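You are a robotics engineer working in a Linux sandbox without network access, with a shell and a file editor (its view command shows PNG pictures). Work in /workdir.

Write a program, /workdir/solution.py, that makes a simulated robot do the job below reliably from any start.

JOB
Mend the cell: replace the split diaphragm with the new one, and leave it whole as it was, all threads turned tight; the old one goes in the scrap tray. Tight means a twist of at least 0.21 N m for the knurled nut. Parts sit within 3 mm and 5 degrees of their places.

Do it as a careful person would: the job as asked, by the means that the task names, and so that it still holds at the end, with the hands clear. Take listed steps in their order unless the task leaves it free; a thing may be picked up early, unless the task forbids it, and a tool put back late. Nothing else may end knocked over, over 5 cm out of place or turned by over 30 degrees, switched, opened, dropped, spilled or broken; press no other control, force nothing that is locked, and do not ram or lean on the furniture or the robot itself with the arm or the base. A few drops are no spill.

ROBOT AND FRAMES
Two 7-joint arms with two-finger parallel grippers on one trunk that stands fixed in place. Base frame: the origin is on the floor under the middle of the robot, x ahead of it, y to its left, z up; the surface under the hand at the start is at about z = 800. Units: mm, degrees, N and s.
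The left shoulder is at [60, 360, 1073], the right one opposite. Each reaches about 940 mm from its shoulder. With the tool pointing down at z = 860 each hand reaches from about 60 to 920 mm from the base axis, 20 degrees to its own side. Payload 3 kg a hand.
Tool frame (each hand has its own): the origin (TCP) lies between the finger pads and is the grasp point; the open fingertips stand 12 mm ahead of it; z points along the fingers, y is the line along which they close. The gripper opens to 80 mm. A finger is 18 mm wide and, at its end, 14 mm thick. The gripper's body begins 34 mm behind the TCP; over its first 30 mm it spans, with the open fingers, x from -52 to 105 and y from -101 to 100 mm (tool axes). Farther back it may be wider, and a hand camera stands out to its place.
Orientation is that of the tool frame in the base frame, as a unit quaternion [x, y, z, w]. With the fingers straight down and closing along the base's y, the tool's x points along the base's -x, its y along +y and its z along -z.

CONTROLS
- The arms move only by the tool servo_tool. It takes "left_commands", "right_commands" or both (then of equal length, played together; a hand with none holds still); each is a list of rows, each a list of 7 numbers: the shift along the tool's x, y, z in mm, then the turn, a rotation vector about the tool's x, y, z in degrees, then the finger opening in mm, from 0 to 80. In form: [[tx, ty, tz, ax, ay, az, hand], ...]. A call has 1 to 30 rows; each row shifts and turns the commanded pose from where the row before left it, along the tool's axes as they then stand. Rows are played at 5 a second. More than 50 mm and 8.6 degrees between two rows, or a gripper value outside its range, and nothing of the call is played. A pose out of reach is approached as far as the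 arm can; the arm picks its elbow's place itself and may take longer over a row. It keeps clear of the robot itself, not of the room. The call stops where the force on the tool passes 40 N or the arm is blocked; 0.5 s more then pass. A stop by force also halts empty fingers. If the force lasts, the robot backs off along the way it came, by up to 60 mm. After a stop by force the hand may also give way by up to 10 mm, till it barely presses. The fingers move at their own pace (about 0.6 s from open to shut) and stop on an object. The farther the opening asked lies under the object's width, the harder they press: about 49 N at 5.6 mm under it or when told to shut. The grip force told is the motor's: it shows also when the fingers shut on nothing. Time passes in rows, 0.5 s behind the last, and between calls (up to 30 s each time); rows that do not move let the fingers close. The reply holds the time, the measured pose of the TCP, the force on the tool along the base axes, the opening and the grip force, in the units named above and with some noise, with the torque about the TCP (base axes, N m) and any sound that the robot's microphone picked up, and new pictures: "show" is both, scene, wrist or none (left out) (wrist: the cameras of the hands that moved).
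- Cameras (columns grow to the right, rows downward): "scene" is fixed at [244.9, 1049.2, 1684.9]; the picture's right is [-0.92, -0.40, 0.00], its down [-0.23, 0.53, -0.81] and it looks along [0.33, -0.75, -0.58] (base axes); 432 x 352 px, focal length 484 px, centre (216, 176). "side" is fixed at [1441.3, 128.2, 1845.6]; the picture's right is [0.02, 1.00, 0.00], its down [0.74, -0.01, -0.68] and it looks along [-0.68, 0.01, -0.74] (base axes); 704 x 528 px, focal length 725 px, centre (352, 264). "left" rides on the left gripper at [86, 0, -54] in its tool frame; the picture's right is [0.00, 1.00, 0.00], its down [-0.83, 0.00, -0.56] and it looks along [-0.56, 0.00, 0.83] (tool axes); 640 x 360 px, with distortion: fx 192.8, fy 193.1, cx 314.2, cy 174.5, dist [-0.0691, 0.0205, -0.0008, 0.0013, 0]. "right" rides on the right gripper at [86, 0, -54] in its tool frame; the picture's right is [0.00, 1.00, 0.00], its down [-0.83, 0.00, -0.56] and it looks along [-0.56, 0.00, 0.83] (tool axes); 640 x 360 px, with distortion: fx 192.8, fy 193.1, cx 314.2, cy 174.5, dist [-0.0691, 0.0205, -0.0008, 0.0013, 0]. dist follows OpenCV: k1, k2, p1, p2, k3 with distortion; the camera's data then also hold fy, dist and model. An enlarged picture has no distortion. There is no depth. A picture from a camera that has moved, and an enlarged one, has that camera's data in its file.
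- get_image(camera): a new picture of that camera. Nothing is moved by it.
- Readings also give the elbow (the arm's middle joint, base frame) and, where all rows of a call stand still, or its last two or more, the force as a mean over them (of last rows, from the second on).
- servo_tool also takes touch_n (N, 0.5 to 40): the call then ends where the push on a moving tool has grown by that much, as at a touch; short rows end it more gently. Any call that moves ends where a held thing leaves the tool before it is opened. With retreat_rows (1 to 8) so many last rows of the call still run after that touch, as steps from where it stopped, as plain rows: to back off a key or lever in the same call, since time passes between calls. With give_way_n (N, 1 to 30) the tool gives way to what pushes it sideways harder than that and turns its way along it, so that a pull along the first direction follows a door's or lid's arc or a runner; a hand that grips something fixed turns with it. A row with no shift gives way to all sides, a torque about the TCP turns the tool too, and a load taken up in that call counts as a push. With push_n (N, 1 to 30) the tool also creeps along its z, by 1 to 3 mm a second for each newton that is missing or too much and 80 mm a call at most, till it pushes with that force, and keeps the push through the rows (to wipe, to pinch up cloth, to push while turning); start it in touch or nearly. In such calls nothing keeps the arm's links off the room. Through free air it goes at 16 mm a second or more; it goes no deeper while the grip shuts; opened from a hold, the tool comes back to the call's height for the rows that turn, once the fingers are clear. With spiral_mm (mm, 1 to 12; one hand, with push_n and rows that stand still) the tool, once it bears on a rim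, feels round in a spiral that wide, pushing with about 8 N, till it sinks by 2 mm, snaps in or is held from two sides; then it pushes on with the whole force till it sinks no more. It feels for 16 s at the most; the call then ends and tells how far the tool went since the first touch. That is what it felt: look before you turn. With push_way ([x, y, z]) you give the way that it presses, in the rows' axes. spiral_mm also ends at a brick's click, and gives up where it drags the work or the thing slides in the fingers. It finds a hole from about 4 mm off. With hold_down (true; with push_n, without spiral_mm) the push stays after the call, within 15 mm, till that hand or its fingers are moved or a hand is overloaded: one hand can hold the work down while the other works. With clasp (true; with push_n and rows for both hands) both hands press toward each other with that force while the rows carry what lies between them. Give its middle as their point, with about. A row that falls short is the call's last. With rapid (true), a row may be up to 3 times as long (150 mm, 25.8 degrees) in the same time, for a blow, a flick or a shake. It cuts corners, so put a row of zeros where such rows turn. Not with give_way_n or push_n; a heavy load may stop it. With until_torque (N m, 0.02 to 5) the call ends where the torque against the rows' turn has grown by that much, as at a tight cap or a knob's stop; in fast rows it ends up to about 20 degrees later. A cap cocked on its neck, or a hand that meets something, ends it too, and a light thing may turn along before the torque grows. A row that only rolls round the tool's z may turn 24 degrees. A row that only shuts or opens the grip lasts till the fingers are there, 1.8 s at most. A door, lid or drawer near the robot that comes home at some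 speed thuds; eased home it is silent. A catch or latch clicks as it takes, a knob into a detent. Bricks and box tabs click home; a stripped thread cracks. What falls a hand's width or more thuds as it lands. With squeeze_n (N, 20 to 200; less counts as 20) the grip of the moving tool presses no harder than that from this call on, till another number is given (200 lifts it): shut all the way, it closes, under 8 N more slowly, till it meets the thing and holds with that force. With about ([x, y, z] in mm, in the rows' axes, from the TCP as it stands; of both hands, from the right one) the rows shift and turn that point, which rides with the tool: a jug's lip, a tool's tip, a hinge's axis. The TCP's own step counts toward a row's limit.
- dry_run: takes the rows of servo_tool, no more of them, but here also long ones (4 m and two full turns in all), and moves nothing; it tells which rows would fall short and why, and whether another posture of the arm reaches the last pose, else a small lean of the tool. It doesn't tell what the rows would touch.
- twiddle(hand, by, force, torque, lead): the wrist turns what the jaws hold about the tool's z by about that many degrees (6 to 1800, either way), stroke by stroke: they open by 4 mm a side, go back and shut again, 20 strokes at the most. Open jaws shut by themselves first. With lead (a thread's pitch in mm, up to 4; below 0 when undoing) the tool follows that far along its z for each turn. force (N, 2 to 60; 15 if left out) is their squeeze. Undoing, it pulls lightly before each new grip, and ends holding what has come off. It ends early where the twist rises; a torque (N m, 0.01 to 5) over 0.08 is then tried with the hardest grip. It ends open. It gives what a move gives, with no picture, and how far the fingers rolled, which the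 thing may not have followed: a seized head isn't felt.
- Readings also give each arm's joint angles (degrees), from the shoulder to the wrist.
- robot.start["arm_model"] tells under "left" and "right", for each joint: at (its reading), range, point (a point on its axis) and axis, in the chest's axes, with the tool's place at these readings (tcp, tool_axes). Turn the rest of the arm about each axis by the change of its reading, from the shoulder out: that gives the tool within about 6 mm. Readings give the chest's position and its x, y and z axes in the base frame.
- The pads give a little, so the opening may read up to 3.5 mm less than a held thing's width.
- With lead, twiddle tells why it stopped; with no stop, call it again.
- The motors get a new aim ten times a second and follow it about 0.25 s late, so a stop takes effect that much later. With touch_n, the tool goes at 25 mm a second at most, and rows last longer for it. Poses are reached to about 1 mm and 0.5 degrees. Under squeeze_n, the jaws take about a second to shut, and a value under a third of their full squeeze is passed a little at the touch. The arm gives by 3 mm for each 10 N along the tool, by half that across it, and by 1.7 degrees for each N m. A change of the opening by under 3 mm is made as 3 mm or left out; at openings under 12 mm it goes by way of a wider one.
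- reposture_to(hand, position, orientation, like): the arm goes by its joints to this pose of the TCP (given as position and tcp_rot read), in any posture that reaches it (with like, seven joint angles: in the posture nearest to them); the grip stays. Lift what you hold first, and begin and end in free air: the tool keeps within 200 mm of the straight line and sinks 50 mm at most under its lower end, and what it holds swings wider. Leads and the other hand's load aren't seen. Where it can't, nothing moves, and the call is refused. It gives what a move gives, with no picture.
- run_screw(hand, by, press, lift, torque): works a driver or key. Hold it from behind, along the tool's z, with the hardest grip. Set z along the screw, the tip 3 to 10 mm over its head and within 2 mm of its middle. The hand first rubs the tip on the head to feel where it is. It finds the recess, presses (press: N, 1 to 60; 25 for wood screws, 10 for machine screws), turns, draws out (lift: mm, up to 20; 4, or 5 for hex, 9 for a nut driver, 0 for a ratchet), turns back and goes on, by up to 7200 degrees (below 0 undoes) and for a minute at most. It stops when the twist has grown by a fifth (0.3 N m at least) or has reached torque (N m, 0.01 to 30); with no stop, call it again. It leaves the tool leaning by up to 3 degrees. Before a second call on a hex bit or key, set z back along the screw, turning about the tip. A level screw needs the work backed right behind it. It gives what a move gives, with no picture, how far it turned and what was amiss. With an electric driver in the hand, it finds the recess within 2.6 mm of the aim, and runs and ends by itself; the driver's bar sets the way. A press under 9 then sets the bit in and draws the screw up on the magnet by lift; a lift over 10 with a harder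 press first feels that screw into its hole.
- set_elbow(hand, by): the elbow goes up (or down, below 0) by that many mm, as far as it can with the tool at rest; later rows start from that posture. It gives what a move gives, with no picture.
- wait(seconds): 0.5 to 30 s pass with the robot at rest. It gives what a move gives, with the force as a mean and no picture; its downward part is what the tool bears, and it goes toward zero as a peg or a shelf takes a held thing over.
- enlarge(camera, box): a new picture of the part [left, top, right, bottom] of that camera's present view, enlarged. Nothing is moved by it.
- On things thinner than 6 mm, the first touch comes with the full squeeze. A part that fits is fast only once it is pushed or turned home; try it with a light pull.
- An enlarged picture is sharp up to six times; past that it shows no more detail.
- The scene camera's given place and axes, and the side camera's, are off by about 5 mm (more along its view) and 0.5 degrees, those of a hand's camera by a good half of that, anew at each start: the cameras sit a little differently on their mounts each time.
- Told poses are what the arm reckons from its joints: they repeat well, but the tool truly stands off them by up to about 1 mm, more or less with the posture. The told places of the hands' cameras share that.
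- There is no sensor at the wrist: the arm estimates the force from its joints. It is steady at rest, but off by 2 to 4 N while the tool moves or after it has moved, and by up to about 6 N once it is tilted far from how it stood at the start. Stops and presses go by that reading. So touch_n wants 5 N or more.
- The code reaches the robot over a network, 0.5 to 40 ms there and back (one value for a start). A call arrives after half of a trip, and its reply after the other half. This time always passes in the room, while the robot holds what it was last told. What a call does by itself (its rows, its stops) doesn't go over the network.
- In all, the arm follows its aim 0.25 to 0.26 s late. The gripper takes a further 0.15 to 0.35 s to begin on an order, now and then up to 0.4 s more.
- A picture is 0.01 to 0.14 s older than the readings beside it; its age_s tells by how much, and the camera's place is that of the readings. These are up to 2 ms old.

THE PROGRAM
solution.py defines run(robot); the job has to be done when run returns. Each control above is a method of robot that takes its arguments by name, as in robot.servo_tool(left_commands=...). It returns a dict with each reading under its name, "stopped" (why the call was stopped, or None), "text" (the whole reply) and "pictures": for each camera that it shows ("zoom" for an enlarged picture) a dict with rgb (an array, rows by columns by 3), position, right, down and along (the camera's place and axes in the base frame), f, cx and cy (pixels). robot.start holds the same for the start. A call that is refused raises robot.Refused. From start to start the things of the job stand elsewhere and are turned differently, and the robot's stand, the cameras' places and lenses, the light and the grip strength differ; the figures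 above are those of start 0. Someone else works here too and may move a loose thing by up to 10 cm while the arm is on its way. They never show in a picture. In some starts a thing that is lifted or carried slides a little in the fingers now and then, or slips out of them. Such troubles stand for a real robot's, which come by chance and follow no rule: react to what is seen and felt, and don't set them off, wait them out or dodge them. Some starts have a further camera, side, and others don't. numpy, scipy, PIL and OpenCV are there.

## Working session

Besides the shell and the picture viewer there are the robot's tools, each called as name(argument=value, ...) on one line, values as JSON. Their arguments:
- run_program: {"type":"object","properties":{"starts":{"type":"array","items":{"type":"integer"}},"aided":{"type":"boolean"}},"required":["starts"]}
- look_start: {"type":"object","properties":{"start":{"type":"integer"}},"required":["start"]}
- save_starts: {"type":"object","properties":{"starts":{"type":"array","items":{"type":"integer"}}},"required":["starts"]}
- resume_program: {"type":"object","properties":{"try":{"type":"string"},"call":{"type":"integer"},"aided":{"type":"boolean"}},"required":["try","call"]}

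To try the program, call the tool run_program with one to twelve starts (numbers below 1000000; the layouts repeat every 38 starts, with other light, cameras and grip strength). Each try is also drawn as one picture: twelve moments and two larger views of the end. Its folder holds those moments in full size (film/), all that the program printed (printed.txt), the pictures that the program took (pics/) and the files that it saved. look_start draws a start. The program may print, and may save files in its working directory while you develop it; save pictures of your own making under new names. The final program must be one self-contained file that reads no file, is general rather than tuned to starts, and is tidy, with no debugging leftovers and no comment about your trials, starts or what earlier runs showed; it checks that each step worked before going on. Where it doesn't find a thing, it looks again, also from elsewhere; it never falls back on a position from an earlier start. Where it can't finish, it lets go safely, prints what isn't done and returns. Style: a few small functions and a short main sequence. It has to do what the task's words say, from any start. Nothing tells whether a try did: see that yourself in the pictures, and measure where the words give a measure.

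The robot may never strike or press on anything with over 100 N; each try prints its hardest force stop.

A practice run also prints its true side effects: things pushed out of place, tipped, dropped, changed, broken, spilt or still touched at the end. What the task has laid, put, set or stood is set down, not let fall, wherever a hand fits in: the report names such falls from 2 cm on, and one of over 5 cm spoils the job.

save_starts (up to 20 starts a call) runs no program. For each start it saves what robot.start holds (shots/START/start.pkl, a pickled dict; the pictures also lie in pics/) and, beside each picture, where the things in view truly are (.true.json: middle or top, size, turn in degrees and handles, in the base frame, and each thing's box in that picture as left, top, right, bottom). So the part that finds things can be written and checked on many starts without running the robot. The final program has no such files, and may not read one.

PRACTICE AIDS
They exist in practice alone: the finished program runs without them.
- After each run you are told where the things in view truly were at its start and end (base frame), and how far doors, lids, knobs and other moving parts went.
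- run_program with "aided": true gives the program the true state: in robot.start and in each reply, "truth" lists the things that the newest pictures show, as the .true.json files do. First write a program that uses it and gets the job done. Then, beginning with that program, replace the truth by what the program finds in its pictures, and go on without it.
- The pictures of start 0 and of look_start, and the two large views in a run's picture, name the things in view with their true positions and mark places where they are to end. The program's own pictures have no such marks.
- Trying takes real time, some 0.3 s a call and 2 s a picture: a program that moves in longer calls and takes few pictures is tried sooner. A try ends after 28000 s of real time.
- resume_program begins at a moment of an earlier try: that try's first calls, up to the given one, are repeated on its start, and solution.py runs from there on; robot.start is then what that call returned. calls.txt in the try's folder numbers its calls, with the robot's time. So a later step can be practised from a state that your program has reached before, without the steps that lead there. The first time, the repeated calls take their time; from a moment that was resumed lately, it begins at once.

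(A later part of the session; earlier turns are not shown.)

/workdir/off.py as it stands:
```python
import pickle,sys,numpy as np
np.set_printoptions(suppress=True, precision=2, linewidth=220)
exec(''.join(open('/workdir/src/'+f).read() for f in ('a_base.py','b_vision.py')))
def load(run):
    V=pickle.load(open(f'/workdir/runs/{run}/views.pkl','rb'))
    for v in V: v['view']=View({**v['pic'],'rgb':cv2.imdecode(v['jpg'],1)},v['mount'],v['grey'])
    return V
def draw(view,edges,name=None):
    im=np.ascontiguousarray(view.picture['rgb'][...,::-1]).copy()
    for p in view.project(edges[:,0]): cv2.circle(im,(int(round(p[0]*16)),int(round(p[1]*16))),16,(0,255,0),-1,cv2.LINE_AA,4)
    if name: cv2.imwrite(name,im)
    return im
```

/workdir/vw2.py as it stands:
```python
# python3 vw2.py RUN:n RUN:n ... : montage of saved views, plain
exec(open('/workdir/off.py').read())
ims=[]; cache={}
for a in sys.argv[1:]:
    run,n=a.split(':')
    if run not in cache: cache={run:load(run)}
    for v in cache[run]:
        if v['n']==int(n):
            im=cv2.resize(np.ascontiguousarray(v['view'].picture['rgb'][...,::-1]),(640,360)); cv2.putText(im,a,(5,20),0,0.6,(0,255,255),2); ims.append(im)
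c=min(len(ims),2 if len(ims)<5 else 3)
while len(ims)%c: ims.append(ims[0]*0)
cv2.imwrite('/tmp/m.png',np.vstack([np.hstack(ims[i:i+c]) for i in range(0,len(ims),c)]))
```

```bash
cd /workdir && python3 vw2.py 056_start5707:79 056_start5707:81
```

```text
(no output)
```

View /tmp/m.png

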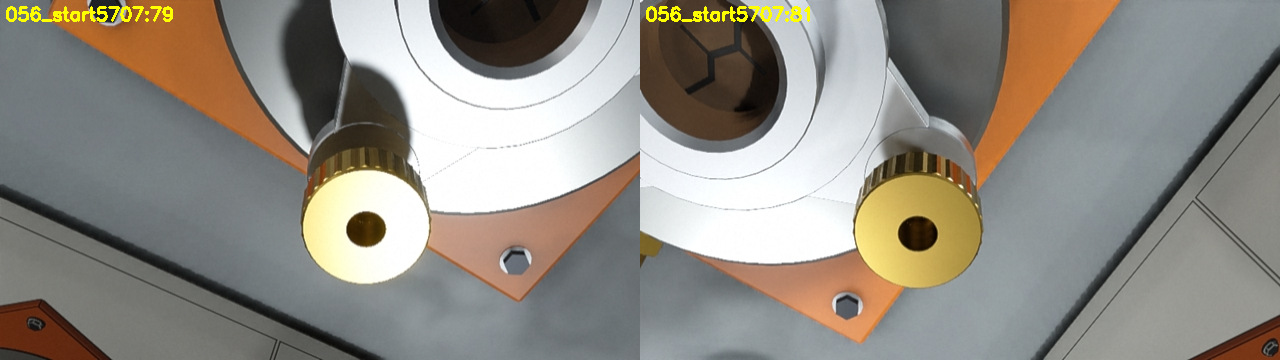

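```bash
cd /workdir && cat mk.sh && wc -l src/*.py && cat src/a_base.py src/c_arm.py
```

```text
#!/bin/bash
# ./mk.sh        -> final file;  ./mk.sh dbg [extra.py] -> with logging
cd /workdir
cat src/a_base.py src/b_vision.py src/c_arm.py src/d_job.py > solution.py
[ "$1" = dbg ] && cat src/z_dbg.py $2 >> solution.py
python3 -m py_compile solution.py && wc -l solution.py
  287 src/a_base.py
  326 src/b_vision.py
  173 src/c_arm.py
  563 src/d_job.py
   85 src/z_dbg.py
 1434 total
"""Mends the bursting cell: opens it, scraps the split diaphragm, fits the new one and screws it up tight.

Units are mm, degrees and N. A pose is (x, y, z, roll, pitch, yaw) of a frame whose z points up: a part's frame
lies in the middle of its top, a hand's frame at the TCP, with the hand's camera on its -x side.
"""
from contextlib import suppress
from dataclasses import dataclass
from functools import cached_property, partial
from itertools import islice, product
from operator import itemgetter

import cv2
import numpy as np
from scipy.optimize import least_squares
from scipy.spatial.transform import Rotation

TABLE, PLATE, BODY, BOSS, STUD_TIP = 800, 808, 845, 855, 877.5
DIAPHRAGM_SEAT, FLANGE_SEAT, NUT_SEAT, NUT_LOOSE = 858, 879, 886, 894
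TRAY_FLOOR, TRAY_RIM, TRAY_SIZE = 803, 830, (110, 130)
LEAFLET_WIDTH, LEAFLET_HEIGHT, LEAFLET_DEPTH = 420, 265, 147
TABLE_FRONT, TABLE_BACK, TABLE_SIDE = 420, 260, 460   # how far the free table reaches from the cell
STUD_CIRCLE, PITCH, THREAD = 54, 1.25, 2200
AHEAD = 700, 120   # the middle of the space before the robot that is searched for the cell
RELAY = 500, 0     # a place on the table that both hands reach
OVERHEAD, CARRY, HOVER, FINGERTIP = 1100, 860, 35, 12
TIGHT = 0.3   # N m, with a margin for the noise of the readings
TRIES = 10
CRAMPED = 1000   # the cost of a grip that leaves the hand under 3 mm of room
SLIGHT_LEANS = (0, 6, -6, 12, -12)
LEANS = SLIGHT_LEANS + (3, -3, 20, -20, -30, -40)
PITCHES = -28, 48   # how far a hand near the table can lean towards its camera and away from it
FIRST = itemgetter(0)
DOWN = Rotation.from_euler('y', 180, degrees=True)

# Colours as bounds on redness, yellowness and brightness, in logarithms against the table's grey.
ORANGE = (0.03, 0.18, -1.5), (0.5, 1.2, 1.0)
RED = (0.28, -0.25, -1.8), (3.0, 0.22, 1.0)
BRASS = (-1.0, 0.08, -1.8), (0.0, 2.0, 1.5)
BROWN = (0.05, 0.08, -2.0), (0.22, 0.4, 1.0)
BLACK = (-0.2, -0.25, -3.0), (0.12, 0.2, -0.25)
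STEEL = (-0.15, -0.2, -2.0), (0.15, 0.15, 1.5)


class Setback(Exception):
    """A step went wrong in a way that another try may mend."""


@dataclass(eq=False)
class Part:
    name: str
    walls: tuple         # round walls: radius and depth under the top at their upper and at their lower end
    width: float         # between the fingers
    height: float
    radius: float        # of the room that it takes up
    colour: tuple
    ears: bool = False   # it has three ears with holes for the studs
    soft: bool = False   # it turns oval between the fingers
    perch: float = 0     # a tilt at which it can rest on two of its edges
    pose: np.ndarray = None
    lost: bool = False

    @property
    def rims(self):
        return [radius for radius, depth, _, _ in self.walls if depth == 0]


def make_nut():
    walls = (4.25, 0, 4.25, 19), (4.25, 19, 5.25, 20), (13.6, 0, 13.8, 12), (9, 12, 8.7, 20)
    return Part('nut', walls, 27.5, 20, 14, BRASS, perch=58)


def make_flange():
    return Part('flange', ((17.3, 0, 17.3, 21), (23.5, 0, 24, 13)), 48, 21, 68, STEEL, ears=True)


def make_diaphragm(name, colour):
    return Part(name, ((26.2, 0, 27, 11), (24, 11, 24, 11)), 54, 11, 27, colour, soft=True)


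# Geometry

def attitude(pose):
    return Rotation.from_euler('xyz', pose[..., 3:], degrees=True)


def placed(points, pose):
    """Points given in the frame of a pose, in the base frame."""
    return points @ attitude(pose).as_matrix().T + pose[:3]


def relative(pose, frame):
    """A pose as it stands in the frame of another."""
    back = attitude(frame).inv()
    return np.r_[back.apply(pose[:3] - frame[:3]), (back * attitude(pose)).as_euler('xyz', degrees=True)]


def absolute(pose, frame):
    """A pose given in the frame of another, in the base frame."""
    return relative(pose, relative(np.zeros(6), frame))


def level_pose(point, height, yaw=0):
    return np.array([point[0], point[1], height, 0, 0, yaw], float)


def raised(pose, by):
    return pose + [0, 0, by, 0, 0, 0]


def wrap(angle, period=360):
    return (angle + period / 2) % period - period / 2


def heading(angle):
    angle = np.radians(angle)
    return np.stack([np.cos(angle), np.sin(angle), np.zeros_like(angle)], -1)


def apart(first, second):
    return np.linalg.norm(first[..., :2] - second[..., :2], axis=-1)


def three_around(pose):
    return pose[:3] + STUD_CIRCLE * heading(pose[5] + np.array([0, 120, 240]))


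def ring(radius, centre=(0, 0, 0), middle=0, span=360):
    """Points of a level arc, each paired with a close neighbour that gives the arc's direction there."""
    count = int(np.sqrt(radius) * span / 25)
    angles = middle + span * ((np.arange(count) + 0.5) / count - 0.5)
    return np.asarray(centre) + radius * heading(angles[:, None] + [0, 0.1])


def round_edges(part):
    """The edges of a part's walls, in its frame."""
    corners = np.unique(np.reshape(part.walls, (-1, 2)), axis=0)
    return np.vstack([ring(radius, (0, 0, -depth)) for radius, depth in corners])


def ear_edges(part):
    edges = [np.empty((0, 2, 3))]
    for angle in (0, 120, 240) if part.ears else ():
        ear = STUD_CIRCLE * heading(angle) - [0, 0, 13]
        edges += [ring(4.7, ear), ring(13.6, ear, angle, 200)]
    return np.vstack(edges)


def body(part, pose):
    """Points on a part that has this pose."""
    disc = [ring(radius, (0, 0, -13)) for radius in (29, 35) if part.ears]
    return placed(np.vstack([round_edges(part), ear_edges(part), *disc])[:, 0], pose)


def lowest(part, pose):
    return body(part, pose)[:, 2].min()


def blocked(part, points, eye):
    """Which points, in a part's frame, have some of the part between them and the eye."""
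    rays = np.linspace(points, points + (eye - points) * part.width / np.linalg.norm(eye), 25)[1:]
    walls, radius, depth = np.array(part.walls), np.hypot(rays[..., :1], rays[..., 1:2]), -rays[..., 2:]
    walls_around = (radius < walls[:, ::2].min(1)) & (depth > walls[:, 1]) & (depth <= walls[:, 3])
    return (walls_around.sum(2) % 2).any(0)


def outline(part, pose, eye):
    """The edges and flanks of a part's walls, in its frame, that show clearly to an eye when it has this pose."""
    eye, edges = (eye - pose[:3]) @ attitude(pose).as_matrix(), round_edges(part)
    hidden = [blocked(part, edges[:, 0], eye + [0, 0, sway * np.linalg.norm(eye)]) for sway in (-0.15, 0.15)]
    lines = [edges[~np.any(hidden, 0)]]
    for upper_radius, top, radius, bottom in part.walls:
        shares = np.linspace(0.15, 0.85, (bottom - top) // 2)[:, None, None] + [[0], [0.01]]
        radii, depths = upper_radius + shares * (radius - upper_radius), top + shares * (bottom - top)
        for side in (1, -1) if np.hypot(*eye[:2]) > 1.1 * radius else ():
            angle = np.degrees(np.arctan2(eye[1], eye[0]) + side * np.arccos(radius / np.hypot(*eye[:2])))
            flank = radii * heading(angle) - depths * [0, 0, 1]
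            lines.append(flank[~blocked(part, flank[:, 0], eye)])
    lines = np.vstack(lines)
    sharp = ~blocked(part, lines[:, 0], -eye) | (np.hypot(*lines[:, 0, :2].T) < 0.9 * part.radius)
    return lines[sharp] if part.soft and sharp.sum() > 20 else lines


def middle_of(part, pose):
    return placed(np.array([0, 0, -part.height / 2]), pose)


def tipped(part, middle, tilt, yaw):
    """The pose of a part about this middle whose top is tipped towards its -x side."""
    pose = np.r_[middle[:3], 0, -tilt, yaw]
    return np.r_[2 * pose[:3] - middle_of(part, pose), pose[3:]]


def overturned(part, pose):
    return absolute(np.array([0, 0, -part.height, 180, 0, 0], float), pose)


def spun(pose, by):
    """A pose turned about its own z."""
    return absolute(level_pose((0, 0), 0, by), pose)


def tilt_of(pose):
    """The tilt of a part, and the yaw at which `tipped` gives it."""
    x, y, z = attitude(pose).as_matrix()[:, 2]
    return np.degrees([np.arctan2(np.hypot(x, y), z), np.arctan2(-y, -x)])


def upright(pose):
    return tilt_of(pose)[0] < 10


def sheet(corner, along, across, step):
    """A grid of points over a parallelogram."""
    first, second = (np.linspace(0, np.array(side), int(np.linalg.norm(side) / step) + 2) for side in (along, across))
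    return (corner + first[:, None] + second).reshape(-1, 3)


def border(length, width):
    """Points along the edge of a level rectangle about the origin."""
    corners = np.array([[1, 1, 0], [-1, 1, 0], [-1, -1, 0], [1, -1, 0], [1, 1, 0]]) * [length / 2, width / 2, 0]
    return np.linspace(corners[:-1], corners[1:], 24).reshape(-1, 3)


def fixtures():
    """Points on the cell and on the bounds of its table, about the floor under the cell."""
    rings = [ring(radius, (0, 0, top)) for radius, top in ((67, BODY), (23, BOSS))]
    for stud in three_around(np.zeros(6)):
        rings += [ring(9, stud + [0, 0, FLANGE_SEAT - 21]), ring(4, stud + [0, 0, STUD_TIP])]
    fitting = sheet([-8, -102, 833], [16, 0, 0], [0, 35, 0], 8)
    bounds = [sheet([70, side * (TABLE_SIDE + 45), TABLE], [330, 0, 0], [0, 0, 450], 25) for side in (1, -1)]
    return np.vstack([np.vstack(rings)[:, 0], fitting, border(170, 178) + [0, 0, PLATE], *bounds])


def nominal_grip(lean, depth=9):
    """Pose of the hand in a part's frame when the fingertips reach `depth` down its sides."""
    sine, cosine = np.sin(np.radians(lean)), np.cos(np.radians(lean))
    return np.array([-FINGERTIP * sine, 0, FINGERTIP * cosine + 9 * abs(sine) - depth, 0, -lean, 0])


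def tumbled_grip(part, yaw, pitch):
    """For a hand turned thus: its grip on a tumbled part, its pitch to set that down, and how awkward it all is."""
    x, y, z = attitude(np.r_[0, 0, 0, 0, pitch, yaw]).inv().apply(attitude(part.pose).as_matrix()[:, 2])
    offset = np.array([0, 0, max(3.5, 10.5 * abs(z))]) - 6 * np.array([x, y, z])
    grip = absolute(np.r_[offset, 0, 0, 0], np.r_[0, 0, 0, 0, pitch, 0])
    grip[2] = max(grip[2], nominal_grip(pitch, part.pose[2] - lowest(part, part.pose) - 1.5)[2])
    righted, perch = -np.arctan2(x, z), np.radians(part.perch)
    end = np.clip(righted, *np.radians(PITCHES))
    if perch / 2 < abs(end - righted) < perch:   # from there it would topple over its perch
        end = righted + np.copysign(perch, end - righted)
    left_to_topple = 0 if part.soft and z < -0.98 else np.arccos(np.clip(z * np.cos(end) - x * np.sin(end), -1, 1))
    askew = np.inf if part.soft and abs(y) > 0.7 else np.arccos(min(abs(z), 1)) + abs(y) * np.hypot(x, z)
    return grip, *np.degrees([end, left_to_topple + askew])


def turns(part, top):
    """The yaws that a part may have at `top`; None for any."""
    return top[5] + np.arange(-360, 361, 360) if part.ears else None


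def hand_poses(top, grip, yaws):
    """Poses of a hand that has this grip on a level part at `top`, with the part turned to each of the yaws."""
    yaws = np.asarray(yaws, float)
    poses = np.tile(grip, (len(yaws), 1))
    poses[:, :3] = top[:3] + grip[0] * heading(yaws) + grip[1] * heading(yaws + 90) + [0, 0, grip[2]]
    poses[:, 5] += yaws
    return poses


def clearance(poses, points, gap, load=None):
    """For each pose, the distance (40 at most) from the points to the hand, opened by `gap`, and to its load."""
    boxes = [[(-9, gap / 2, -FINGERTIP), (9, gap / 2 + 14, 6)],
             [(-10, gap / 2, 6), (10, gap / 2 + 21, 17)],
             [(-11, gap / 2, 17), (11, gap / 2 + 26, 34)],
             [(-32, 0, 34), (32, 104, 100)],
             [(30, 0, 50), (52, 20, 90)],
             [(-117, 0, 43), (-30, 24, 100)],
             [(-60, 0, 100), (60, 60, 320)]]
    if load:
        boxes.append([(-load.radius, 0, -load.height - 6), (load.radius, load.radius, 0)])
    low, high = np.array(boxes, float).transpose(1, 0, 2)[:, :, None]
    result = []
    for pose, axes in zip(poses, attitude(poses).as_matrix()):
        local = (points - pose[:3]) @ axes
        local = local[np.abs(local[:, :2]).max(1) < 160]
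        local[:, 1] = np.abs(local[:, 1])
        result.append(np.linalg.norm(np.maximum(np.maximum(low - local, local - high), 0), axis=2).min(initial=40))
    return np.array(result)


# The arms

class Arm:
    """One arm with its gripper and camera. `aim` is the pose that it was last told to take."""

    def __init__(self, robot, side):
        start, picture = robot.start, robot.start['pictures'][side]
        self.robot, self.side, self.reading = robot, side, start
        self.sense = 1 if side == 'left' else -1   # the arms mirror each other
        self.shoulder = start['chest position'] + np.dot(start['arm_model'][side]['point'][0], start['chest axes'])
        self.home = level_pose(self.shoulder * [1, 1.4, 1] + [320, 0, 0], OVERHEAD + 30)
        self.level = 0.0   # how much higher the arm reads the cell than the heights above have it
        self.aim, self.gap = self.pose(), 80.0
        self.load, self.grip = None, np.zeros(6)   # what it holds, and its pose in that part's frame
        self.mount, self.grey = np.zeros(6), np.median(picture['rgb'][:150, 160:480], (0, 1))
        axes = attitude(self.aim).as_matrix()
        self.camera = View({**picture, 'position': (picture['position'] - self.aim[:3]) @ axes,
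                            **{name: picture[name] @ axes for name in ('right', 'down', 'along')}}, self.mount)

    def read(self, name):
        return self.reading[f'{self.side}_{name}']

    def twist(self):
        return self.read('ft_torque')[2]

    def pose(self):
        position = np.array(self.read('position')) - [0, 0, self.level]
        roll, pitch, yaw = (Rotation.from_quat(self.read('tcp_rot')) * DOWN.inv()).as_euler('xyz', degrees=True)
        unwound = self.bearing(position) + self.sense * self.read('joint angles')[6]
        return np.r_[position, roll, pitch, unwound + wrap(yaw - unwound)]

    def bearing(self, point):
        return np.degrees(np.arctan2(point[1] - self.shoulder[1], point[0] - self.shoulder[0]))

    def yaws(self, point):
        """The yaws that the wrist allows over a point."""
        return self.bearing(point) + np.sort(self.sense * np.arange(-186, 91, 6))

    def overreach(self, poses):
        """How far each pose lies out of reach: too far out, or too close to the shoulder or the other arm."""
        x, y, z = np.einsum('ni,nij->jn', self.shoulder - poses[:, :3], attitude(poses).as_matrix())
        wrist = np.hypot(np.hypot(x, y) - 88, z - 207)
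        other = np.linalg.norm(poses[:, :3] + [0, 0, 100] - self.home[:3] * [1, -1, 1], axis=1)
        return np.max([wrist - 711, 235 - wrist, 340 - other], 0)

    def within_reach(self, pose, obstacles=np.empty((0, 3))):
        """The pose, shifted on its line to the shoulder as far as need be to lie in reach and clear."""
        shifts = np.array(sorted(range(-500, 300, 4), key=abs))
        poses = pose + shifts[:, None] * np.r_[heading(self.bearing(pose)), 0, 0, 0]
        reached = poses[self.overreach(poses) < 0]
        return next((near for near in reached if clearance(near[None], obstacles, 80) > 25), self.home)

    def bent(self, corners):
        """A way from here through the corners, bent aside wherever it would leave the arm's reach."""
        way = np.linspace([self.aim, *corners[:-1]], corners, 9, axis=1)[:, 1:].reshape(-1, 6)
        return [self.within_reach(pose) for pose in way[(self.overreach(way) > 0) | (np.arange(len(way)) % 8 == 7)]]

    def play(self, rows, **options):
        self.reading = self.robot.servo_tool(**{f'{self.side}_commands': np.asarray(rows, float).tolist()}, **options)

    def follow(self, path, **options):
        """Goes through the poses of a path; False if the touch asked for in the options ended it early."""
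        poses = np.vstack([self.aim, path])
        tool = attitude(poses) * DOWN
        rows = np.c_[tool[:-1].inv().apply(np.diff(poses[:, :3], axis=0)),
                     (tool[:-1].inv() * tool[1:]).as_rotvec(degrees=True), np.full(len(path), self.gap)]
        rapid = np.any((np.linalg.norm(rows[:, 3:6], axis=1) > 8.5) & (np.abs(rows[:, [0, 1, 3, 4]]).max(1) > 1e-6))
        self.aim = poses[-1]
        for first in range(0, len(rows), 30):
            self.play(rows[first:first + 30], rapid=bool(rapid), **options)
            if self.reading['stopped']:
                line = np.linspace(poses[:-1], poses[1:], 50).reshape(-1, 6)
                self.aim = line[np.linalg.norm(line - self.pose(), axis=1).argmin()]
                break
        self.check_load()
        if self.reading['stopped'] and not options:
            raise Setback(f'the {self.side} arm was stopped on its way')
        if np.linalg.norm(self.pose()[:3] - self.aim[:3]) > 15 and not self.reading['stopped']:
            self.aim = self.pose()
            raise Setback(f'the {self.side} arm fell short')
        return not self.reading['stopped']

    def move(self, *corners, step=40, **options):
        """Goes in straight lines through the corners, with a short halt at each."""
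        path = [self.aim]
        for corner in corners:
            change = np.abs(corner - path[-1])
            count = int(max(np.linalg.norm(change[:3]) / step, change[3:5].sum() / 5, change[5] / 18)) + 1
            path += [*np.linspace(path[-1], corner, count + 1)[1:], corner]
        return self.follow(path[1:], **options)

    def swing(self, top, grip, yaw, step=24, hop=0):
        """Turns about the upright through `top`, till the hand has this grip on a part that lies there at `yaw`."""
        begin = self.aim[5] - grip[5]
        path = hand_poses(top, grip, np.linspace(begin, yaw, int(abs(yaw - begin) / step) + 2))
        path[:, 2] = np.linspace(self.aim[2], path[-1, 2], len(path))
        self.follow([*raised(path, hop), path[-1]] if hop else path[1:])
        if not self.load:
            self.aim = (self.aim + self.pose()) / 2

    def lower(self, pose, entry=0):
        """Comes down gently to `entry` over a pose, trimming its aim as it goes; False if it touched on the way."""
        for height in (entry + 12, entry + 4, entry):
            if not self.move(raised(pose, height), step=5, touch_n=8):
                return False
            if height > entry:
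                self.aim[:3] = self.pose()[:3]
        return True

    def press(self, pose, force):
        """Goes down to a pose and beyond, till it pushes with `force`; gives how far over the pose it then is."""
        self.move(raised(pose, -4 - 0.3 * force), step=2, touch_n=force)
        return self.pose()[2] - pose[2]

    def touch_down(self, pose):
        """Goes down to a light touch that is expected at a pose; gives how far over the pose that came."""
        return self.press(pose, 6) if self.move(raised(pose, 8), step=5, touch_n=6) else self.pose()[2] - pose[2]

    def untwist(self):
        """Lifts an elbow that has swung out, and unwinds a shoulder that has gone round towards its stops."""
        if abs(self.read('joint angles')[2]) > 20:
            self.reading = self.robot.set_elbow(hand=self.side, by=300)
        self.aim = self.pose()
        if np.abs(self.read('joint angles')[1:3]).max() > 90:
            self.move(self.within_reach(raised(self.aim, OVERHEAD - self.aim[2])))
            with suppress(self.robot.Refused):
                self.reading = self.robot.reposture_to(
                    hand=self.side, position=(self.shoulder + [500, -60 * self.sense, 60]).tolist(),
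                    orientation=DOWN.as_quat().tolist(), like=[0, -10, 0, 120, 0, 70, 0])
            self.aim = self.pose()

    def set_fingers(self, gap, **options):
        self.gap = gap
        self.play([[0, 0, 0, 0, 0, 0, gap]], **options)

    def feels(self, part):
        """Whether the part is between the fingers."""
        return self.read('gripper_force') > (0.7 if part.soft else 8) and self.read('opening') < part.width + 4

    def take(self, part, squeeze=45):
        self.set_fingers(part.width - 9, squeeze_n=squeeze)
        if not self.feels(part):
            part.lost = True
            self.set_fingers(part.width + 14)
            raise Setback(f'the fingers missed the {part.name}')
        self.load = part

    def release(self):
        part, self.load = self.load, None
        self.set_fingers(part.width + 9)

    def check_load(self):
        if self.load and not self.feels(self.load):
            part, self.load = self.load, None
            part.pose, part.lost = level_pose(self.pose(), TABLE + part.height, self.aim[5] - self.grip[5]), True
            raise Setback(f'the {part.name} slipped out of the fingers')

    def look(self, near=None, radius=0):
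        """The view of the hand's camera: all of it, or enlarged to what lies within `radius` of a pose."""
        if near is None:
            picture = self.robot.get_image(camera=self.side)['pictures'][self.side]
        else:
            hand = self.pose()
            points = np.vstack([ring(radius, near[:3] - [0, 0, depth])[:, 0] for depth in (-5, 25)])
            pixels = self.camera.project((points - hand[:3]) @ attitude(hand).as_matrix(), self.mount)
            size = np.array(self.camera.picture['rgb'].shape[1::-1])
            half = size / 2 * np.clip((np.ptp(pixels, axis=0) / size).max(), 1 / 6, 0.8)
            middle = np.clip((pixels.min(0) + pixels.max(0)) / 2, half, size - half)
            box = [int(edge) for edge in (*(middle - half), *(middle + half))]
            picture = self.robot.enlarge(camera=self.side, box=box)['pictures']['zoom']
        return View(lowered(picture, self.level), self.mount, self.grey)
```

```bash
cd /workdir && cat src/d_job.py
```

```text
# The job

class Bench:
    """What is known of the things on the table, and the ways to handle them."""

    def __init__(self, robot):
        self.arms = self.left, self.right = Arm(robot, 'left'), Arm(robot, 'right')
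        self.nuts, self.flange = [make_nut() for _ in range(3)], make_flange()
        self.old, self.new = make_diaphragm('split diaphragm', BROWN), make_diaphragm('new diaphragm', BLACK)
        self.parts = [*self.nuts, self.flange, self.old, self.new]
        self.cell = self.tray = self.leaflet = None
        self.clutter, self.snags = [], []   # points on unknown things that a load, or the open fingers, have met
        self.searched = []                  # places where a lost part was looked for in vain
        self.tried = []                     # the pitches of the hand that have not yet set a tumbled part upright

    # Finding things

    def lookouts(self, arm, first):
        """Takes the hand high over a place and then over the rest of the table, halting at each."""
        middle = first if self.cell is None else self.cell
        offsets = (-220, -80), (20, -120), (20, 160), (-140, -280), (-220, 240), (-320, 40), (110, 0)
        for place in (first[:2] - (100, 0), *(middle[:2] + offsets)):
            self.travel(arm, arm.within_reach(level_pose(place, OVERHEAD), self.obstacles()))
            yield arm.look()

    def find_cell(self):
        """Finds the cell and, by its nuts, how the left camera sits and how high the cell stands."""
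        arm, centre = self.left, level_pose(AHEAD, TABLE)
        cell = first_found('cell', (sight_cell(view, centre) for view in self.lookouts(arm, centre)))
        views = []
        for height, twist in ((OVERHEAD, 0), (960, 75), (960, -45), (960, -165)):
            self.travel(arm, arm.within_reach(level_pose(cell[:2] - (20, 0), height, arm.bearing(cell) + twist)))
            views.append(arm.look(cell, 80))
        arm.mount, cell = calibrate(views, cell, 9)
        level = self.feel(arm, level_pose(min(three_around(cell), key=lambda top: top[0]), NUT_SEAT))
        if abs(level) > 5:
            raise Setback('no nut is felt where one was seen')
        arm.mount, self.cell = calibrate([View(lowered(view.picture, level), arm.mount) for view in views], cell, 9)
        self.left.level = self.right.level = self.left.level + level
        for nut, stud in zip(self.nuts, self.studs()):
            nut.pose = stud
        self.flange.pose, self.old.pose = self.seat(FLANGE_SEAT), self.seat(DIAPHRAGM_SEAT)

    def find_surroundings(self):
        """Finds the leaflet, the tray and the new diaphragm, and how the right camera sits."""
        self.left.set_fingers(80)
        self.leaflet = sight_leaflet(next(self.lookouts(self.left, self.cell)), self.cell)
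        self.find_tray(self.lookouts(self.left, self.cell))
        views = []
        for height in (1040, 960):
            self.travel(self.right, self.vantage(self.right, self.cell, height))
            views.append(self.right.look(self.cell, 80))
        self.right.mount, _ = calibrate(views, self.cell, 0.05)
        self.search(self.new)

    def find_tray(self, views):
        self.tray = first_found('scrap tray', (sight_tray(view, self.cell) for view in views))

    def tray_views(self):
        """Views of the tray: from close over where it was, then from all around."""
        arm = self.holder(self.old) or self.onlooker(self.tray, 990)
        self.travel(arm, self.vantage(arm, self.tray, 990))
        yield arm.look()
        yield from self.lookouts(arm, self.tray)

    def search(self, part):
        """Looks for a part all over the table and the cell; after a vain search, mostly in other places."""
        last = self.cell if part.pose is None else part.pose
        twins = [middle_of(other, other.pose) for other in self.resting(but=part) if other.name == part.name]

        def chance(view, points):
            free = apart(points, self.cell) < 80 if points[0, 0, 2] > BODY else apart(points, self.cell) > 70
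            new = np.all([view.misses(points, place) > 21 for place in twins + self.searched], 0)
            return (free & new & (self.margin(points) > 0)) / (1 + (apart(points, last) / 300) ** 2)

        def sightings():
            for view in self.lookouts(self.left, last):
                for place in likely_places(view, part, level_pose(self.cell, TABLE, last[5]), chance):
                    self.searched.append(place)
                    yield self.examine(part, place, twins)

        for arm in self.arms:
            arm.set_fingers(80)
        del self.searched[:3]
        part.pose, part.lost, self.searched = first_found(part.name, sightings()), False, []

    def examine(self, part, place, twins):
        """The pose of a part that lies about a place in any way, from two close views; None if it is not there."""
        height, views = place[2] + 130, []
        arm = self.onlooker(place, height)
        for twist in (45, -45):
            self.travel(arm, self.vantage(arm, place, height, twist))
            views.append(arm.look(place, part.radius + 30))
        pose = sight(views, part, tumbled(part, place), 22, tilt=8, least=0.57, twins=twins)
        if pose is None:
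            return None
        face = placed(ring(0.4 * part.width, (0, 0, -5)), pose)
        return pose if any(view.shows(part.colour, face).mean() > 0.3 for view in views) else None

    def confirm(self, arm, part, heights=(0, -2, 2)):
        """Checks that a part lies where it is thought to; an upright one is also measured by this one view."""
        poses = part.pose, part.pose * [1, 1, 1, 0, 0, 1]
        guesses = [raised(pose, by) for pose in poses[:2 if upright(part.pose) else 1] for by in heights]
        pose = sight([arm.look(part.pose, part.radius + 15)], part, guesses, 15)
        if pose is None:
            part.lost = True
            raise Setback(f'the {part.name} is not where it was expected')
        if upright(part.pose):
            part.pose = pose

    def feel(self, arm, top, push=0):
        """How far over `top` the shut fingertips meet something; they push it down if it is too high."""
        self.travel(arm, raised(top, FINGERTIP + HOVER))
        arm.set_fingers(0)
        height = arm.touch_down(raised(top, FINGERTIP))
        if push and height > 1.5:
            height = arm.press(raised(top, FINGERTIP), push)
        arm.move(raised(top, FINGERTIP + HOVER))
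        return height

    # Planning

    def seat(self, height):
        return level_pose(self.cell, height, self.cell[5])

    def studs(self):
        """The poses of the nuts when they are run down."""
        return [level_pose(top, NUT_SEAT) for top in three_around(self.cell)]

    def leaflet_points(self):
        face = sheet([0, -LEAFLET_WIDTH / 2, 0], [0, LEAFLET_WIDTH, 0], [LEAFLET_DEPTH, 0, LEAFLET_HEIGHT], 12)
        return placed(face, self.leaflet)

    def margin(self, points):
        """How far points lie within the free part of the table."""
        x, y = np.moveaxis((points - self.cell[:3]) @ attitude(self.cell).as_matrix()[:, :2], -1, 0)
        back, aside = np.moveaxis((points - self.leaflet[:3]) @ attitude(self.leaflet).as_matrix()[:, :2], -1, 0)
        off_leaflet = np.maximum(-back, np.abs(aside) - LEAFLET_WIDTH / 2)
        return np.min([x + TABLE_FRONT, TABLE_BACK - x, TABLE_SIDE - np.abs(y), off_leaflet], 0)

    def obstacles(self, but=None):
        """Points on all that the hand has to keep clear of."""
        points = [np.empty((0, 3)), *self.clutter, *self.snags]
        if self.cell is not None:
            points.append(placed(fixtures(), self.seat(0)))
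        if self.leaflet is not None:
            points.append(self.leaflet_points())
        if self.tray is not None:
            points += [placed(border(*np.subtract(TRAY_SIZE, wall)), self.tray) for wall in (0, 8)]
        return np.vstack(points + [body(part, part.pose) for part in self.resting(but)])

    def resting(self, but):
        """The parts that lie in known places."""
        return [part for part in self.parts if not (part is but or part.pose is None or part.lost or self.holder(part))]

    def holder(self, part):
        return next((arm for arm in self.arms if arm.load is part), None)

    def other(self, arm):
        return self.right if arm is self.left else self.left

    def rate(self, arm, part, top, grip, yaws=None):
        """The part's yaw at `top` that suits the hand best with this grip, and its cost: infinite if none will do."""
        allowed = arm.yaws(top) - grip[5]
        yaws = allowed if yaws is None else np.array([yaw for yaw in yaws if allowed[0] - 8 < yaw < allowed[-1] + 8])
        if not len(yaws):
            return 0, np.inf
        poses = hand_poses(top, grip, yaws)
        room, overreach = clearance(poses, self.obstacles(but=part), part.width + 11), arm.overreach(poses)
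        twist = wrap(yaws - top[5]) if part.ears else poses[:, 5] - arm.bearing(top)
        cost = np.abs(twist) / 30 + 60 / np.clip(room, 0.5, 20) + (overreach > -8) + CRAMPED * (room < 3)
        cost[(room < 0.5) | (overreach > 0)] = np.inf
        return yaws[cost.argmin()], cost.min()

    def suits(self, *arguments):
        return self.rate(*arguments)[1] < CRAMPED

    def choose_grip(self, part, tops, arms, leans, depths=(9,), limit=CRAMPED):
        """The arm and the grip that best suit the part at all of the tops, or None."""
        choices = []
        for arm, lean, depth in product(arms, leans, depths):
            grip = nominal_grip(lean, depth)
            cost = abs(lean) / 2 + 8 * (depths[0] - depth) + sum(self.rate(arm, part, top, grip)[1] for top in tops)
            choices.append((cost, arm, grip))
        cost, *choice = min(choices, key=FIRST)
        return choice if cost < limit else None

    def vantage(self, arm, target, height, twist=0):
        """The pose at this height, in reach and clear, that is closest to standing over a target."""
        return arm.within_reach(level_pose(target, height, arm.bearing(target) + twist), self.obstacles())

    def onlooker(self, target, height):
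        """The arm that best gets over a target to look at it."""
        return min(self.arms, key=lambda arm: max(apart(self.vantage(arm, target, height), target), 50))

    def free_spot(self, part, near, margin=42):
        """The place on the table, with this margin free around the part, that is closest to `near`."""
        points = grid(level_pose(near, TABLE + part.height), 240, 10).reshape(-1, 3)
        taken = self.obstacles(but=part)
        room = np.minimum([apart(taken, point).min() for point in points], self.margin(points))
        lack = np.maximum(max(part.radius + 20, part.width / 2 + margin) - room, 0)
        cramped = 50 * lack + 3 * sum(np.maximum(530 - apart(points, arm.shoulder), 0) for arm in self.arms)
        spot = points[(apart(points, np.asarray(near)) + cramped).argmin()]
        return level_pose(spot, spot[2])

    def stroke(self, stud):
        """The grip on a nut, and the first and last yaw of the longest turn that the left hand can give it."""
        for lean in (0, 5, 8, 12, 16):
            grip, yaws = nominal_grip(lean, 4.9), self.left.yaws(stud)
            poses = hand_poses(stud, grip, yaws)
            yaws = yaws[(self.left.overreach(poses) < -4) & (clearance(poses, self.leaflet_points(), 40) > 6)]
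            longest = max(np.split(yaws, np.flatnonzero(np.diff(yaws) > 7) + 1), key=len)
            if len(longest) > 17:
                return grip, longest[0], longest[-1]
        raise Setback('there is no room to turn a nut')

    # Moving things

    def route(self, arm, goal):
        """The corners of the lowest clear way to a pose; failing that, of the way over the middle of the table."""
        def barred(way):
            return clearance(way, obstacles, arm.gap, arm.load) < 12

        def climb(end, way):   # a load stays low for as long as it can
            low = raised(way, max(CARRY, end[2]) - way[0, 2])
            free = np.argmax(barred(low) | (arm.overreach(low) > 0)) - 1 if arm.load else 0
            return [low[0], low[free], way[free]] if free > 0 else [way[0]]

        path, obstacles = np.linspace(arm.aim, goal, 25), self.obstacles()
        for height in (*range(CARRY, 990, 10), OVERHEAD):
            path[:, 2] = max(height, arm.aim[2], goal[2])
            if not barred(path).any():
                return climb(arm.aim, path) + climb(goal, path[::-1])[::-1]
        return path[0], np.r_[RELAY, path[12, 2:]], path[-1]

    def travel(self, arm, goal):
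        """Sends the other arm home, and this one to a pose."""
        for mover, end in ((self.other(arm), self.other(arm).home), (arm, goal)):
            if not np.allclose(mover.aim, end):
                mover.untwist()
                mover.move(*mover.bent(self.route(mover, end)), end, step=25 if mover.load else 40)

    def pick(self, part, arm, grip, yaws=None):
        """Takes hold of a part and lifts it; gives its pose in the hand."""
        yaw, _ = self.rate(arm, part, part.pose, grip, yaws)
        expected = part.pose
        self.travel(arm, raised(hand_poses(expected, grip, [yaw])[0], 60))
        arm.set_fingers(part.width + 14)
        self.confirm(arm, part)
        if apart(part.pose, expected) > 5:
            raise Setback(f'the {part.name} has moved')
        pose = hand_poses(part.pose, grip, [yaw])[0]
        if not arm.lower(pose) and arm.pose()[2] > pose[2] + 3:
            self.snags.append(placed(np.outer([1, -1], [0, arm.gap / 2 + 7, 0]) - [0, 0, FINGERTIP], arm.pose()))
            raise Setback(f'something is in the way of the {part.name}')
        arm.take(part)
        self.snags.clear()
        arm.grip = relative(arm.pose(), level_pose(part.pose, part.pose[2], part.pose[5] if part.ears else yaw))
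        held = relative(part.pose, arm.pose())
        if not arm.move(raised(arm.aim, HOVER), step=5, touch_n=20):
            arm.move(pose, step=5, touch_n=25)
            arm.release()
            raise Setback(f'the {part.name} does not come free')
        return held

    def hand_over(self, giver, held):
        """Passes a load that is held upside down to the other hand, which faces it with crossed fingers."""
        def facing(arm, back):
            return np.r_[RELAY[0], arm.sense * back, OVERHEAD - 100, -90 * arm.sense, 45 * arm.sense, 0]

        part, taker, grip = giver.load, self.other(giver), nominal_grip(0)
        self.travel(giver, facing(giver, 120) * [1, 1, 1, 0, 0, 0])
        taker.set_fingers(80)
        giver.move(facing(giver, 120), facing(giver, -held[2]), step=25)
        taker.move(facing(taker, 40))
        try:
            taker.move(facing(taker, grip[2]), step=5, touch_n=10)
            taker.take(part)
            taker.grip = grip
            giver.release()
        finally:
            for arm in (giver, taker):
                arm.move(facing(arm, 220), step=20)
                arm.move(arm.aim * [1, 1, 1, 0, 0, 0])

    def stand_up(self, part):
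        """Picks a tumbled part up and sets it down as upright as the hand can lean, for it to topple the rest."""
        yaws, choices = tilt_of(part.pose)[1] + np.arange(-540, 541, 10), []
        for arm, yaw, pitch in product(self.arms, yaws, (*PITCHES, -14, 0, 20, 32)):
            grip, end, awkwardness = tumbled_grip(part, yaw, pitch)
            cost = self.rate(arm, part, part.pose, grip, [yaw])[1] + awkwardness / 2 + 4 * self.tried.count(pitch) ** 2
            choices.append((cost, arm, grip, yaw, pitch, end))
        cost, arm, grip, yaw, pitch, end = min(choices, key=FIRST)
        self.tried.append(pitch)
        if np.isinf(cost):
            part.lost, self.snags = True, []
            raise Setback(f'no hand gets at the tumbled {part.name}')
        held = self.pick(part, arm, grip, [yaw])
        if part.soft and tilt_of(held)[0] > 165:
            return self.hand_over(arm, held)
        spot = self.free_spot(part, RELAY, 100)
        pose = np.r_[spot[:3], 0, end, arm.bearing(spot) - arm.sense * 135 * (abs(end) > 25)]
        pose[2] += TABLE - lowest(part, absolute(held, pose))
        self.travel(arm, raised(pose, HOVER))
        arm.touch_down(pose)
        arm.release()
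        part.pose, part.lost = absolute(held, pose), True
        arm.move(raised(arm.aim, 60), step=10)

    def take_up(self, part, top, arms, leans):
        """Picks an upright part up: so as to suit `top` if it can, else in any way."""
        choice = (self.choose_grip(part, [part.pose, top], arms, leans)
                  or self.choose_grip(part, [part.pose], self.arms, LEANS, (9, 7, 5), np.inf))
        if not choice:
            part.lost, self.snags = True, []
            raise Setback(f'no hand gets at the {part.name}')
        self.pick(part, *choice)
        self.tried.clear()

    def fetch(self, part, top, arms, leans=SLIGHT_LEANS):
        """Gets a part into one of the arms, held to suit `top`; by way of the table if no grip suits both ends."""
        for _ in range(12):
            arm = self.holder(part)
            if part.lost:
                self.search(part)
            elif arm is None and upright(part.pose):
                self.take_up(part, top, arms, leans)
            elif arm is None:
                self.stand_up(part)
            elif (arm in arms and abs(arm.grip[4]) < max(np.abs(leans)) + 6
                  and self.suits(arm, part, top, arm.grip, turns(part, top))):
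                return arm
            else:
                self.set_down(arm, self.free_spot(part, RELAY))
        raise Setback(f'no grip on the {part.name} suits its place')

    def hover(self, arm, top, yaws=None):
        """Carries the arm's load over `top` and measures the grip anew; gives its yaw and whether it was seen."""
        part = arm.load
        yaw, cost = self.rate(arm, part, top, arm.grip, yaws)
        if np.isinf(cost):
            raise Setback(f'the {part.name} cannot be brought to its place in this grip')
        self.travel(arm, raised(hand_poses(top, arm.grip, [yaw])[0], HOVER))
        near = level_pose(top, top[2] + HOVER, yaw)
        oval = min(1, (arm.read('opening') + 0.3 + 0.035 * arm.read('gripper_force')) / part.width) if part.soft else 1
        guesses = [near + [0, 0, by, 0, pitch, 0] for by in (0, -4) for pitch in (0, -8, 8)]
        pose = sight([arm.look(near, part.radius + 6)], part, guesses, 10, 6, oval)
        if pose is not None:
            arm.grip = relative(arm.pose(), pose)
        return yaw, pose is not None

    def let_go(self, arm, pose):
        """Opens the fingers, backs away and checks that the part stays."""
        part = arm.load
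        arm.release()
        part.pose = pose
        arm.move(raised(arm.aim, 60), step=20)
        self.confirm(arm, part)

    def set_down(self, arm, top):
        """Sets the arm's load down on a flat place."""
        yaw, _ = self.hover(arm, top)
        if arm.touch_down(hand_poses(top, arm.grip, [yaw])[0]) > 10:
            self.clutter.append(ring(arm.load.radius, top[:3])[:, 0])
            raise Setback(f'something lies where the {arm.load.name} was to go')
        self.let_go(arm, level_pose(top, top[2], yaw))

    def insert(self, arm, top, entry, yaws=None):
        """Lowers the arm's load onto a seat that it first meets `entry` over `top`; gives its yaw there."""
        part = arm.load
        yaw, seen = self.hover(arm, top, yaws)
        if not seen or not self.suits(arm, part, top, arm.grip, [yaw]):
            self.set_down(arm, self.parking(part))
            raise Setback(f'the {part.name} sat badly in the fingers')
        pose = hand_poses(top, arm.grip, [yaw])[0]
        if part.soft:   # it slides home only once it is let go and round again
            entered = arm.lower(pose, entry - 2.5) or arm.pose()[2] < pose[2] + entry + 1.5
        else:
            entered = arm.lower(pose, entry + 2) and any(arm.press(pose, force) < 1.3 for force in (8, 20))
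        if entered:
            return yaw
        arm.move(raised(pose, HOVER), step=5, touch_n=32)
        raise Setback(f'the {part.name} does not go home')

    # The steps

    def parking(self, part):
        return self.free_spot(part, self.cell[:2] + (-90, 140))

    def lay_aside(self, part):
        if part.lost:
            self.search(part)
        if self.holder(part) or apart(part.pose, self.cell) < 100 + part.radius:
            spot = self.parking(part)
            self.set_down(self.fetch(part, spot, [self.left]), spot)

    def scrap(self):
        """Lays the split diaphragm in the scrap tray."""
        self.clutter.clear()
        self.find_tray(self.tray_views())
        if self.old.lost:
            self.search(self.old)
        if not in_tray(self.old, self.tray):
            floor = level_pose(self.tray, TRAY_FLOOR + self.old.height)
            self.set_down(self.fetch(self.old, floor, self.arms, SLIGHT_LEANS + (20, -20)), floor)
            self.find_tray(self.tray_views())
        if not in_tray(self.old, self.tray):
            raise Setback('the split diaphragm lies outside the tray')

    def fit(self, part, height, entry):
        """Puts the new diaphragm or the flange on the cell."""
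        seat = self.seat(height)
        arm = self.fetch(part, seat, [self.left])
        yaw = self.insert(arm, seat, entry, turns(part, seat))
        self.let_go(arm, level_pose(seat, height, yaw))
        if part.soft and apart(part.pose, seat) < 2.2:
            felt = height + self.feel(arm, level_pose(seat, height, arm.aim[5]), push=28)
            self.confirm(arm, part, (0, -3, -6))
            part.pose[2] = max(part.pose[2], felt)
        if not sits(part, seat):
            part.lost = part.soft   # one view does not tell how a cocked diaphragm lies
            raise Setback(f'the {part.name} does not sit right')

    def go_to_nut(self, stud, grip, yaw):
        pose = hand_poses(stud, grip, [yaw])[0]
        self.travel(self.left, raised(pose, HOVER))
        self.left.set_fingers(37)
        if not self.left.lower(pose):
            raise Setback('the fingers do not get around the nut')

    def unscrew(self, nut, stud):
        """Turns a nut till a light pull lifts it off its stud."""
        arm, (grip, first, last) = self.left, self.stroke(stud)
        if nut.lost:
            self.search(nut)
        if arm.load or not on_stud(nut, stud):
            return
        lead = (last - first) * PITCH / 360
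        self.go_to_nut(stud, grip, first)
        for _ in range(int(1.5 * THREAD / (last - first))):
            arm.take(nut, 200)
            height = arm.pose()[2]
            arm.swing(raised(stud, lead + 2.5), grip, last)
            if arm.pose()[2] - height > lead + 1.4 and arm.move(raised(arm.aim, 20), step=5, touch_n=10):
                arm.grip = raised(grip, NUT_SEAT - NUT_LOOSE)
                return
            arm.release()
            arm.swing(stud, grip, first, hop=4)
        raise Setback('a nut does not come off')

    def start_nut(self, nut, stud):
        """Sets a nut on its stud and gives it a first turn."""
        arm, (grip, first, last) = self.left, self.stroke(stud)
        loose = level_pose(stud, NUT_LOOSE)
        self.fetch(nut, loose, [arm], [-grip[4]])
        self.insert(arm, loose, 3.5, [last - 3])
        arm.swing(raised(loose, -(last - first) * PITCH / 360 - 1.5), arm.grip, first + 3, step=12)
        self.let_go(arm, loose)

    def screw_on(self, nut, stud):
        """Turns a nut down its stud, in a light grip, till it bears on the flange."""
        arm, (grip, first, last) = self.left, self.stroke(stud)
        if nut.lost:
            self.search(nut)
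        if arm.load or not on_stud(nut, stud):
            self.start_nut(nut, stud)
        lead = (last - first) * PITCH / 360
        self.go_to_nut(raised(stud, lead + 1), grip, last)
        for turned in np.arange(last - first, 1.5 * THREAD, last - first):
            arm.take(nut, 25)
            arm.swing(stud, grip, first)
            twist = arm.twist()
            arm.release()
            if twist - arm.twist() > 0.13 or turned > THREAD - 200:
                nut.pose = stud
                self.confirm(arm, nut, (0, -1.5, 2, 4, 6))
                if nut.pose[2] < NUT_SEAT + 0.8:
                    return
            arm.swing(raised(stud, lead + (turned < 600)), grip, last, hop=4)
        raise Setback('a nut does not run down')

    def tighten(self, nut, stud):
        """Turns a nut in small steps, in a firm grip, till it has withstood the full twist in eight of them."""
        def twists():
            for yaw in yaws[1:]:
                arm.swing(stud, grip, yaw)
                yield arm.twist()

        arm, (grip, first, last) = self.left, self.stroke(stud)
        yaws, steps = np.arange(min(last, first + 230), first, -3), twists()
        self.go_to_nut(stud, grip, yaws[0])
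        idle = np.mean([*islice(steps, 8)])   # what the arm reads with the fingers still open
        arm.take(nut, 200)
        withstood = [*islice((twist for twist in steps if twist - idle > TIGHT), 8)]
        arm.release()
        if len(withstood) < 8:
            raise Setback('a nut does not come tight')
        print(f'A nut is tight: it withstood {np.mean(withstood) - idle:.2f} N m.')

    def withdraw(self):
        """Sets down whatever is still held, and takes the hands away."""
        for arm in self.arms:
            if arm.load:
                self.set_down(arm, self.free_spot(arm.load, RELAY))
        self.travel(self.left, self.left.home)


def sits(part, seat):
    return np.linalg.norm(part.pose[:3] - seat[:3]) < 2.2 and tilt_of(part.pose)[0] < 3


def on_stud(nut, stud):
    return apart(nut.pose, stud) < 3 and upright(nut.pose)


def in_tray(part, tray):
    offset = relative(part.pose, tray)
    return offset[2] < 0 and np.all(np.abs(offset[:2]) < np.divide(TRAY_SIZE, 2) - 15)


def first_found(name, sightings):
    pose = next((pose for pose in sightings if pose is not None), None)
    if pose is None:
        raise Setback(f'the {name} is nowhere to be seen')
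    return pose


def attempt(robot, name, step):
    """Tries a step till it works; False if it never does."""
    for _ in range(TRIES):
        try:
            step()
            return True
        except (Setback, robot.Refused, ValueError, cv2.error) as trouble:
            print(f'A try to {name} failed: {trouble}.')
    return False


def plan(bench):
    """The steps of the job, each with its name."""
    yield 'find the cell', bench.find_cell
    yield 'find the tray and the new diaphragm', bench.find_surroundings
    fasteners = list(zip(bench.nuts, bench.studs()))
    for nut, stud in fasteners:
        yield 'undo a nut', partial(bench.unscrew, nut, stud)
        yield 'lay the nut aside', partial(bench.lay_aside, nut)
    yield 'lift the flange off', partial(bench.lay_aside, bench.flange)
    yield 'scrap the split diaphragm', bench.scrap
    yield 'fit the new diaphragm', partial(bench.fit, bench.new, DIAPHRAGM_SEAT, BOSS + 11 - DIAPHRAGM_SEAT)
    yield 'fit the flange', partial(bench.fit, bench.flange, FLANGE_SEAT, STUD_TIP + 21 - FLANGE_SEAT)
    for nut, stud in fasteners:
        yield 'screw a nut on', partial(bench.screw_on, nut, stud)
    for nut, stud in fasteners:
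        yield 'tighten a nut', partial(bench.tighten, nut, stud)


def run(robot):
    bench = Bench(robot)
    undone = next((name for name, step in plan(bench) if not attempt(robot, name, step)), None)
    attempt(robot, 'take the hands away', bench.withdraw)
    print(f'Not done: {undone}, and all steps after it.' if undone else 'The cell is mended.')
```

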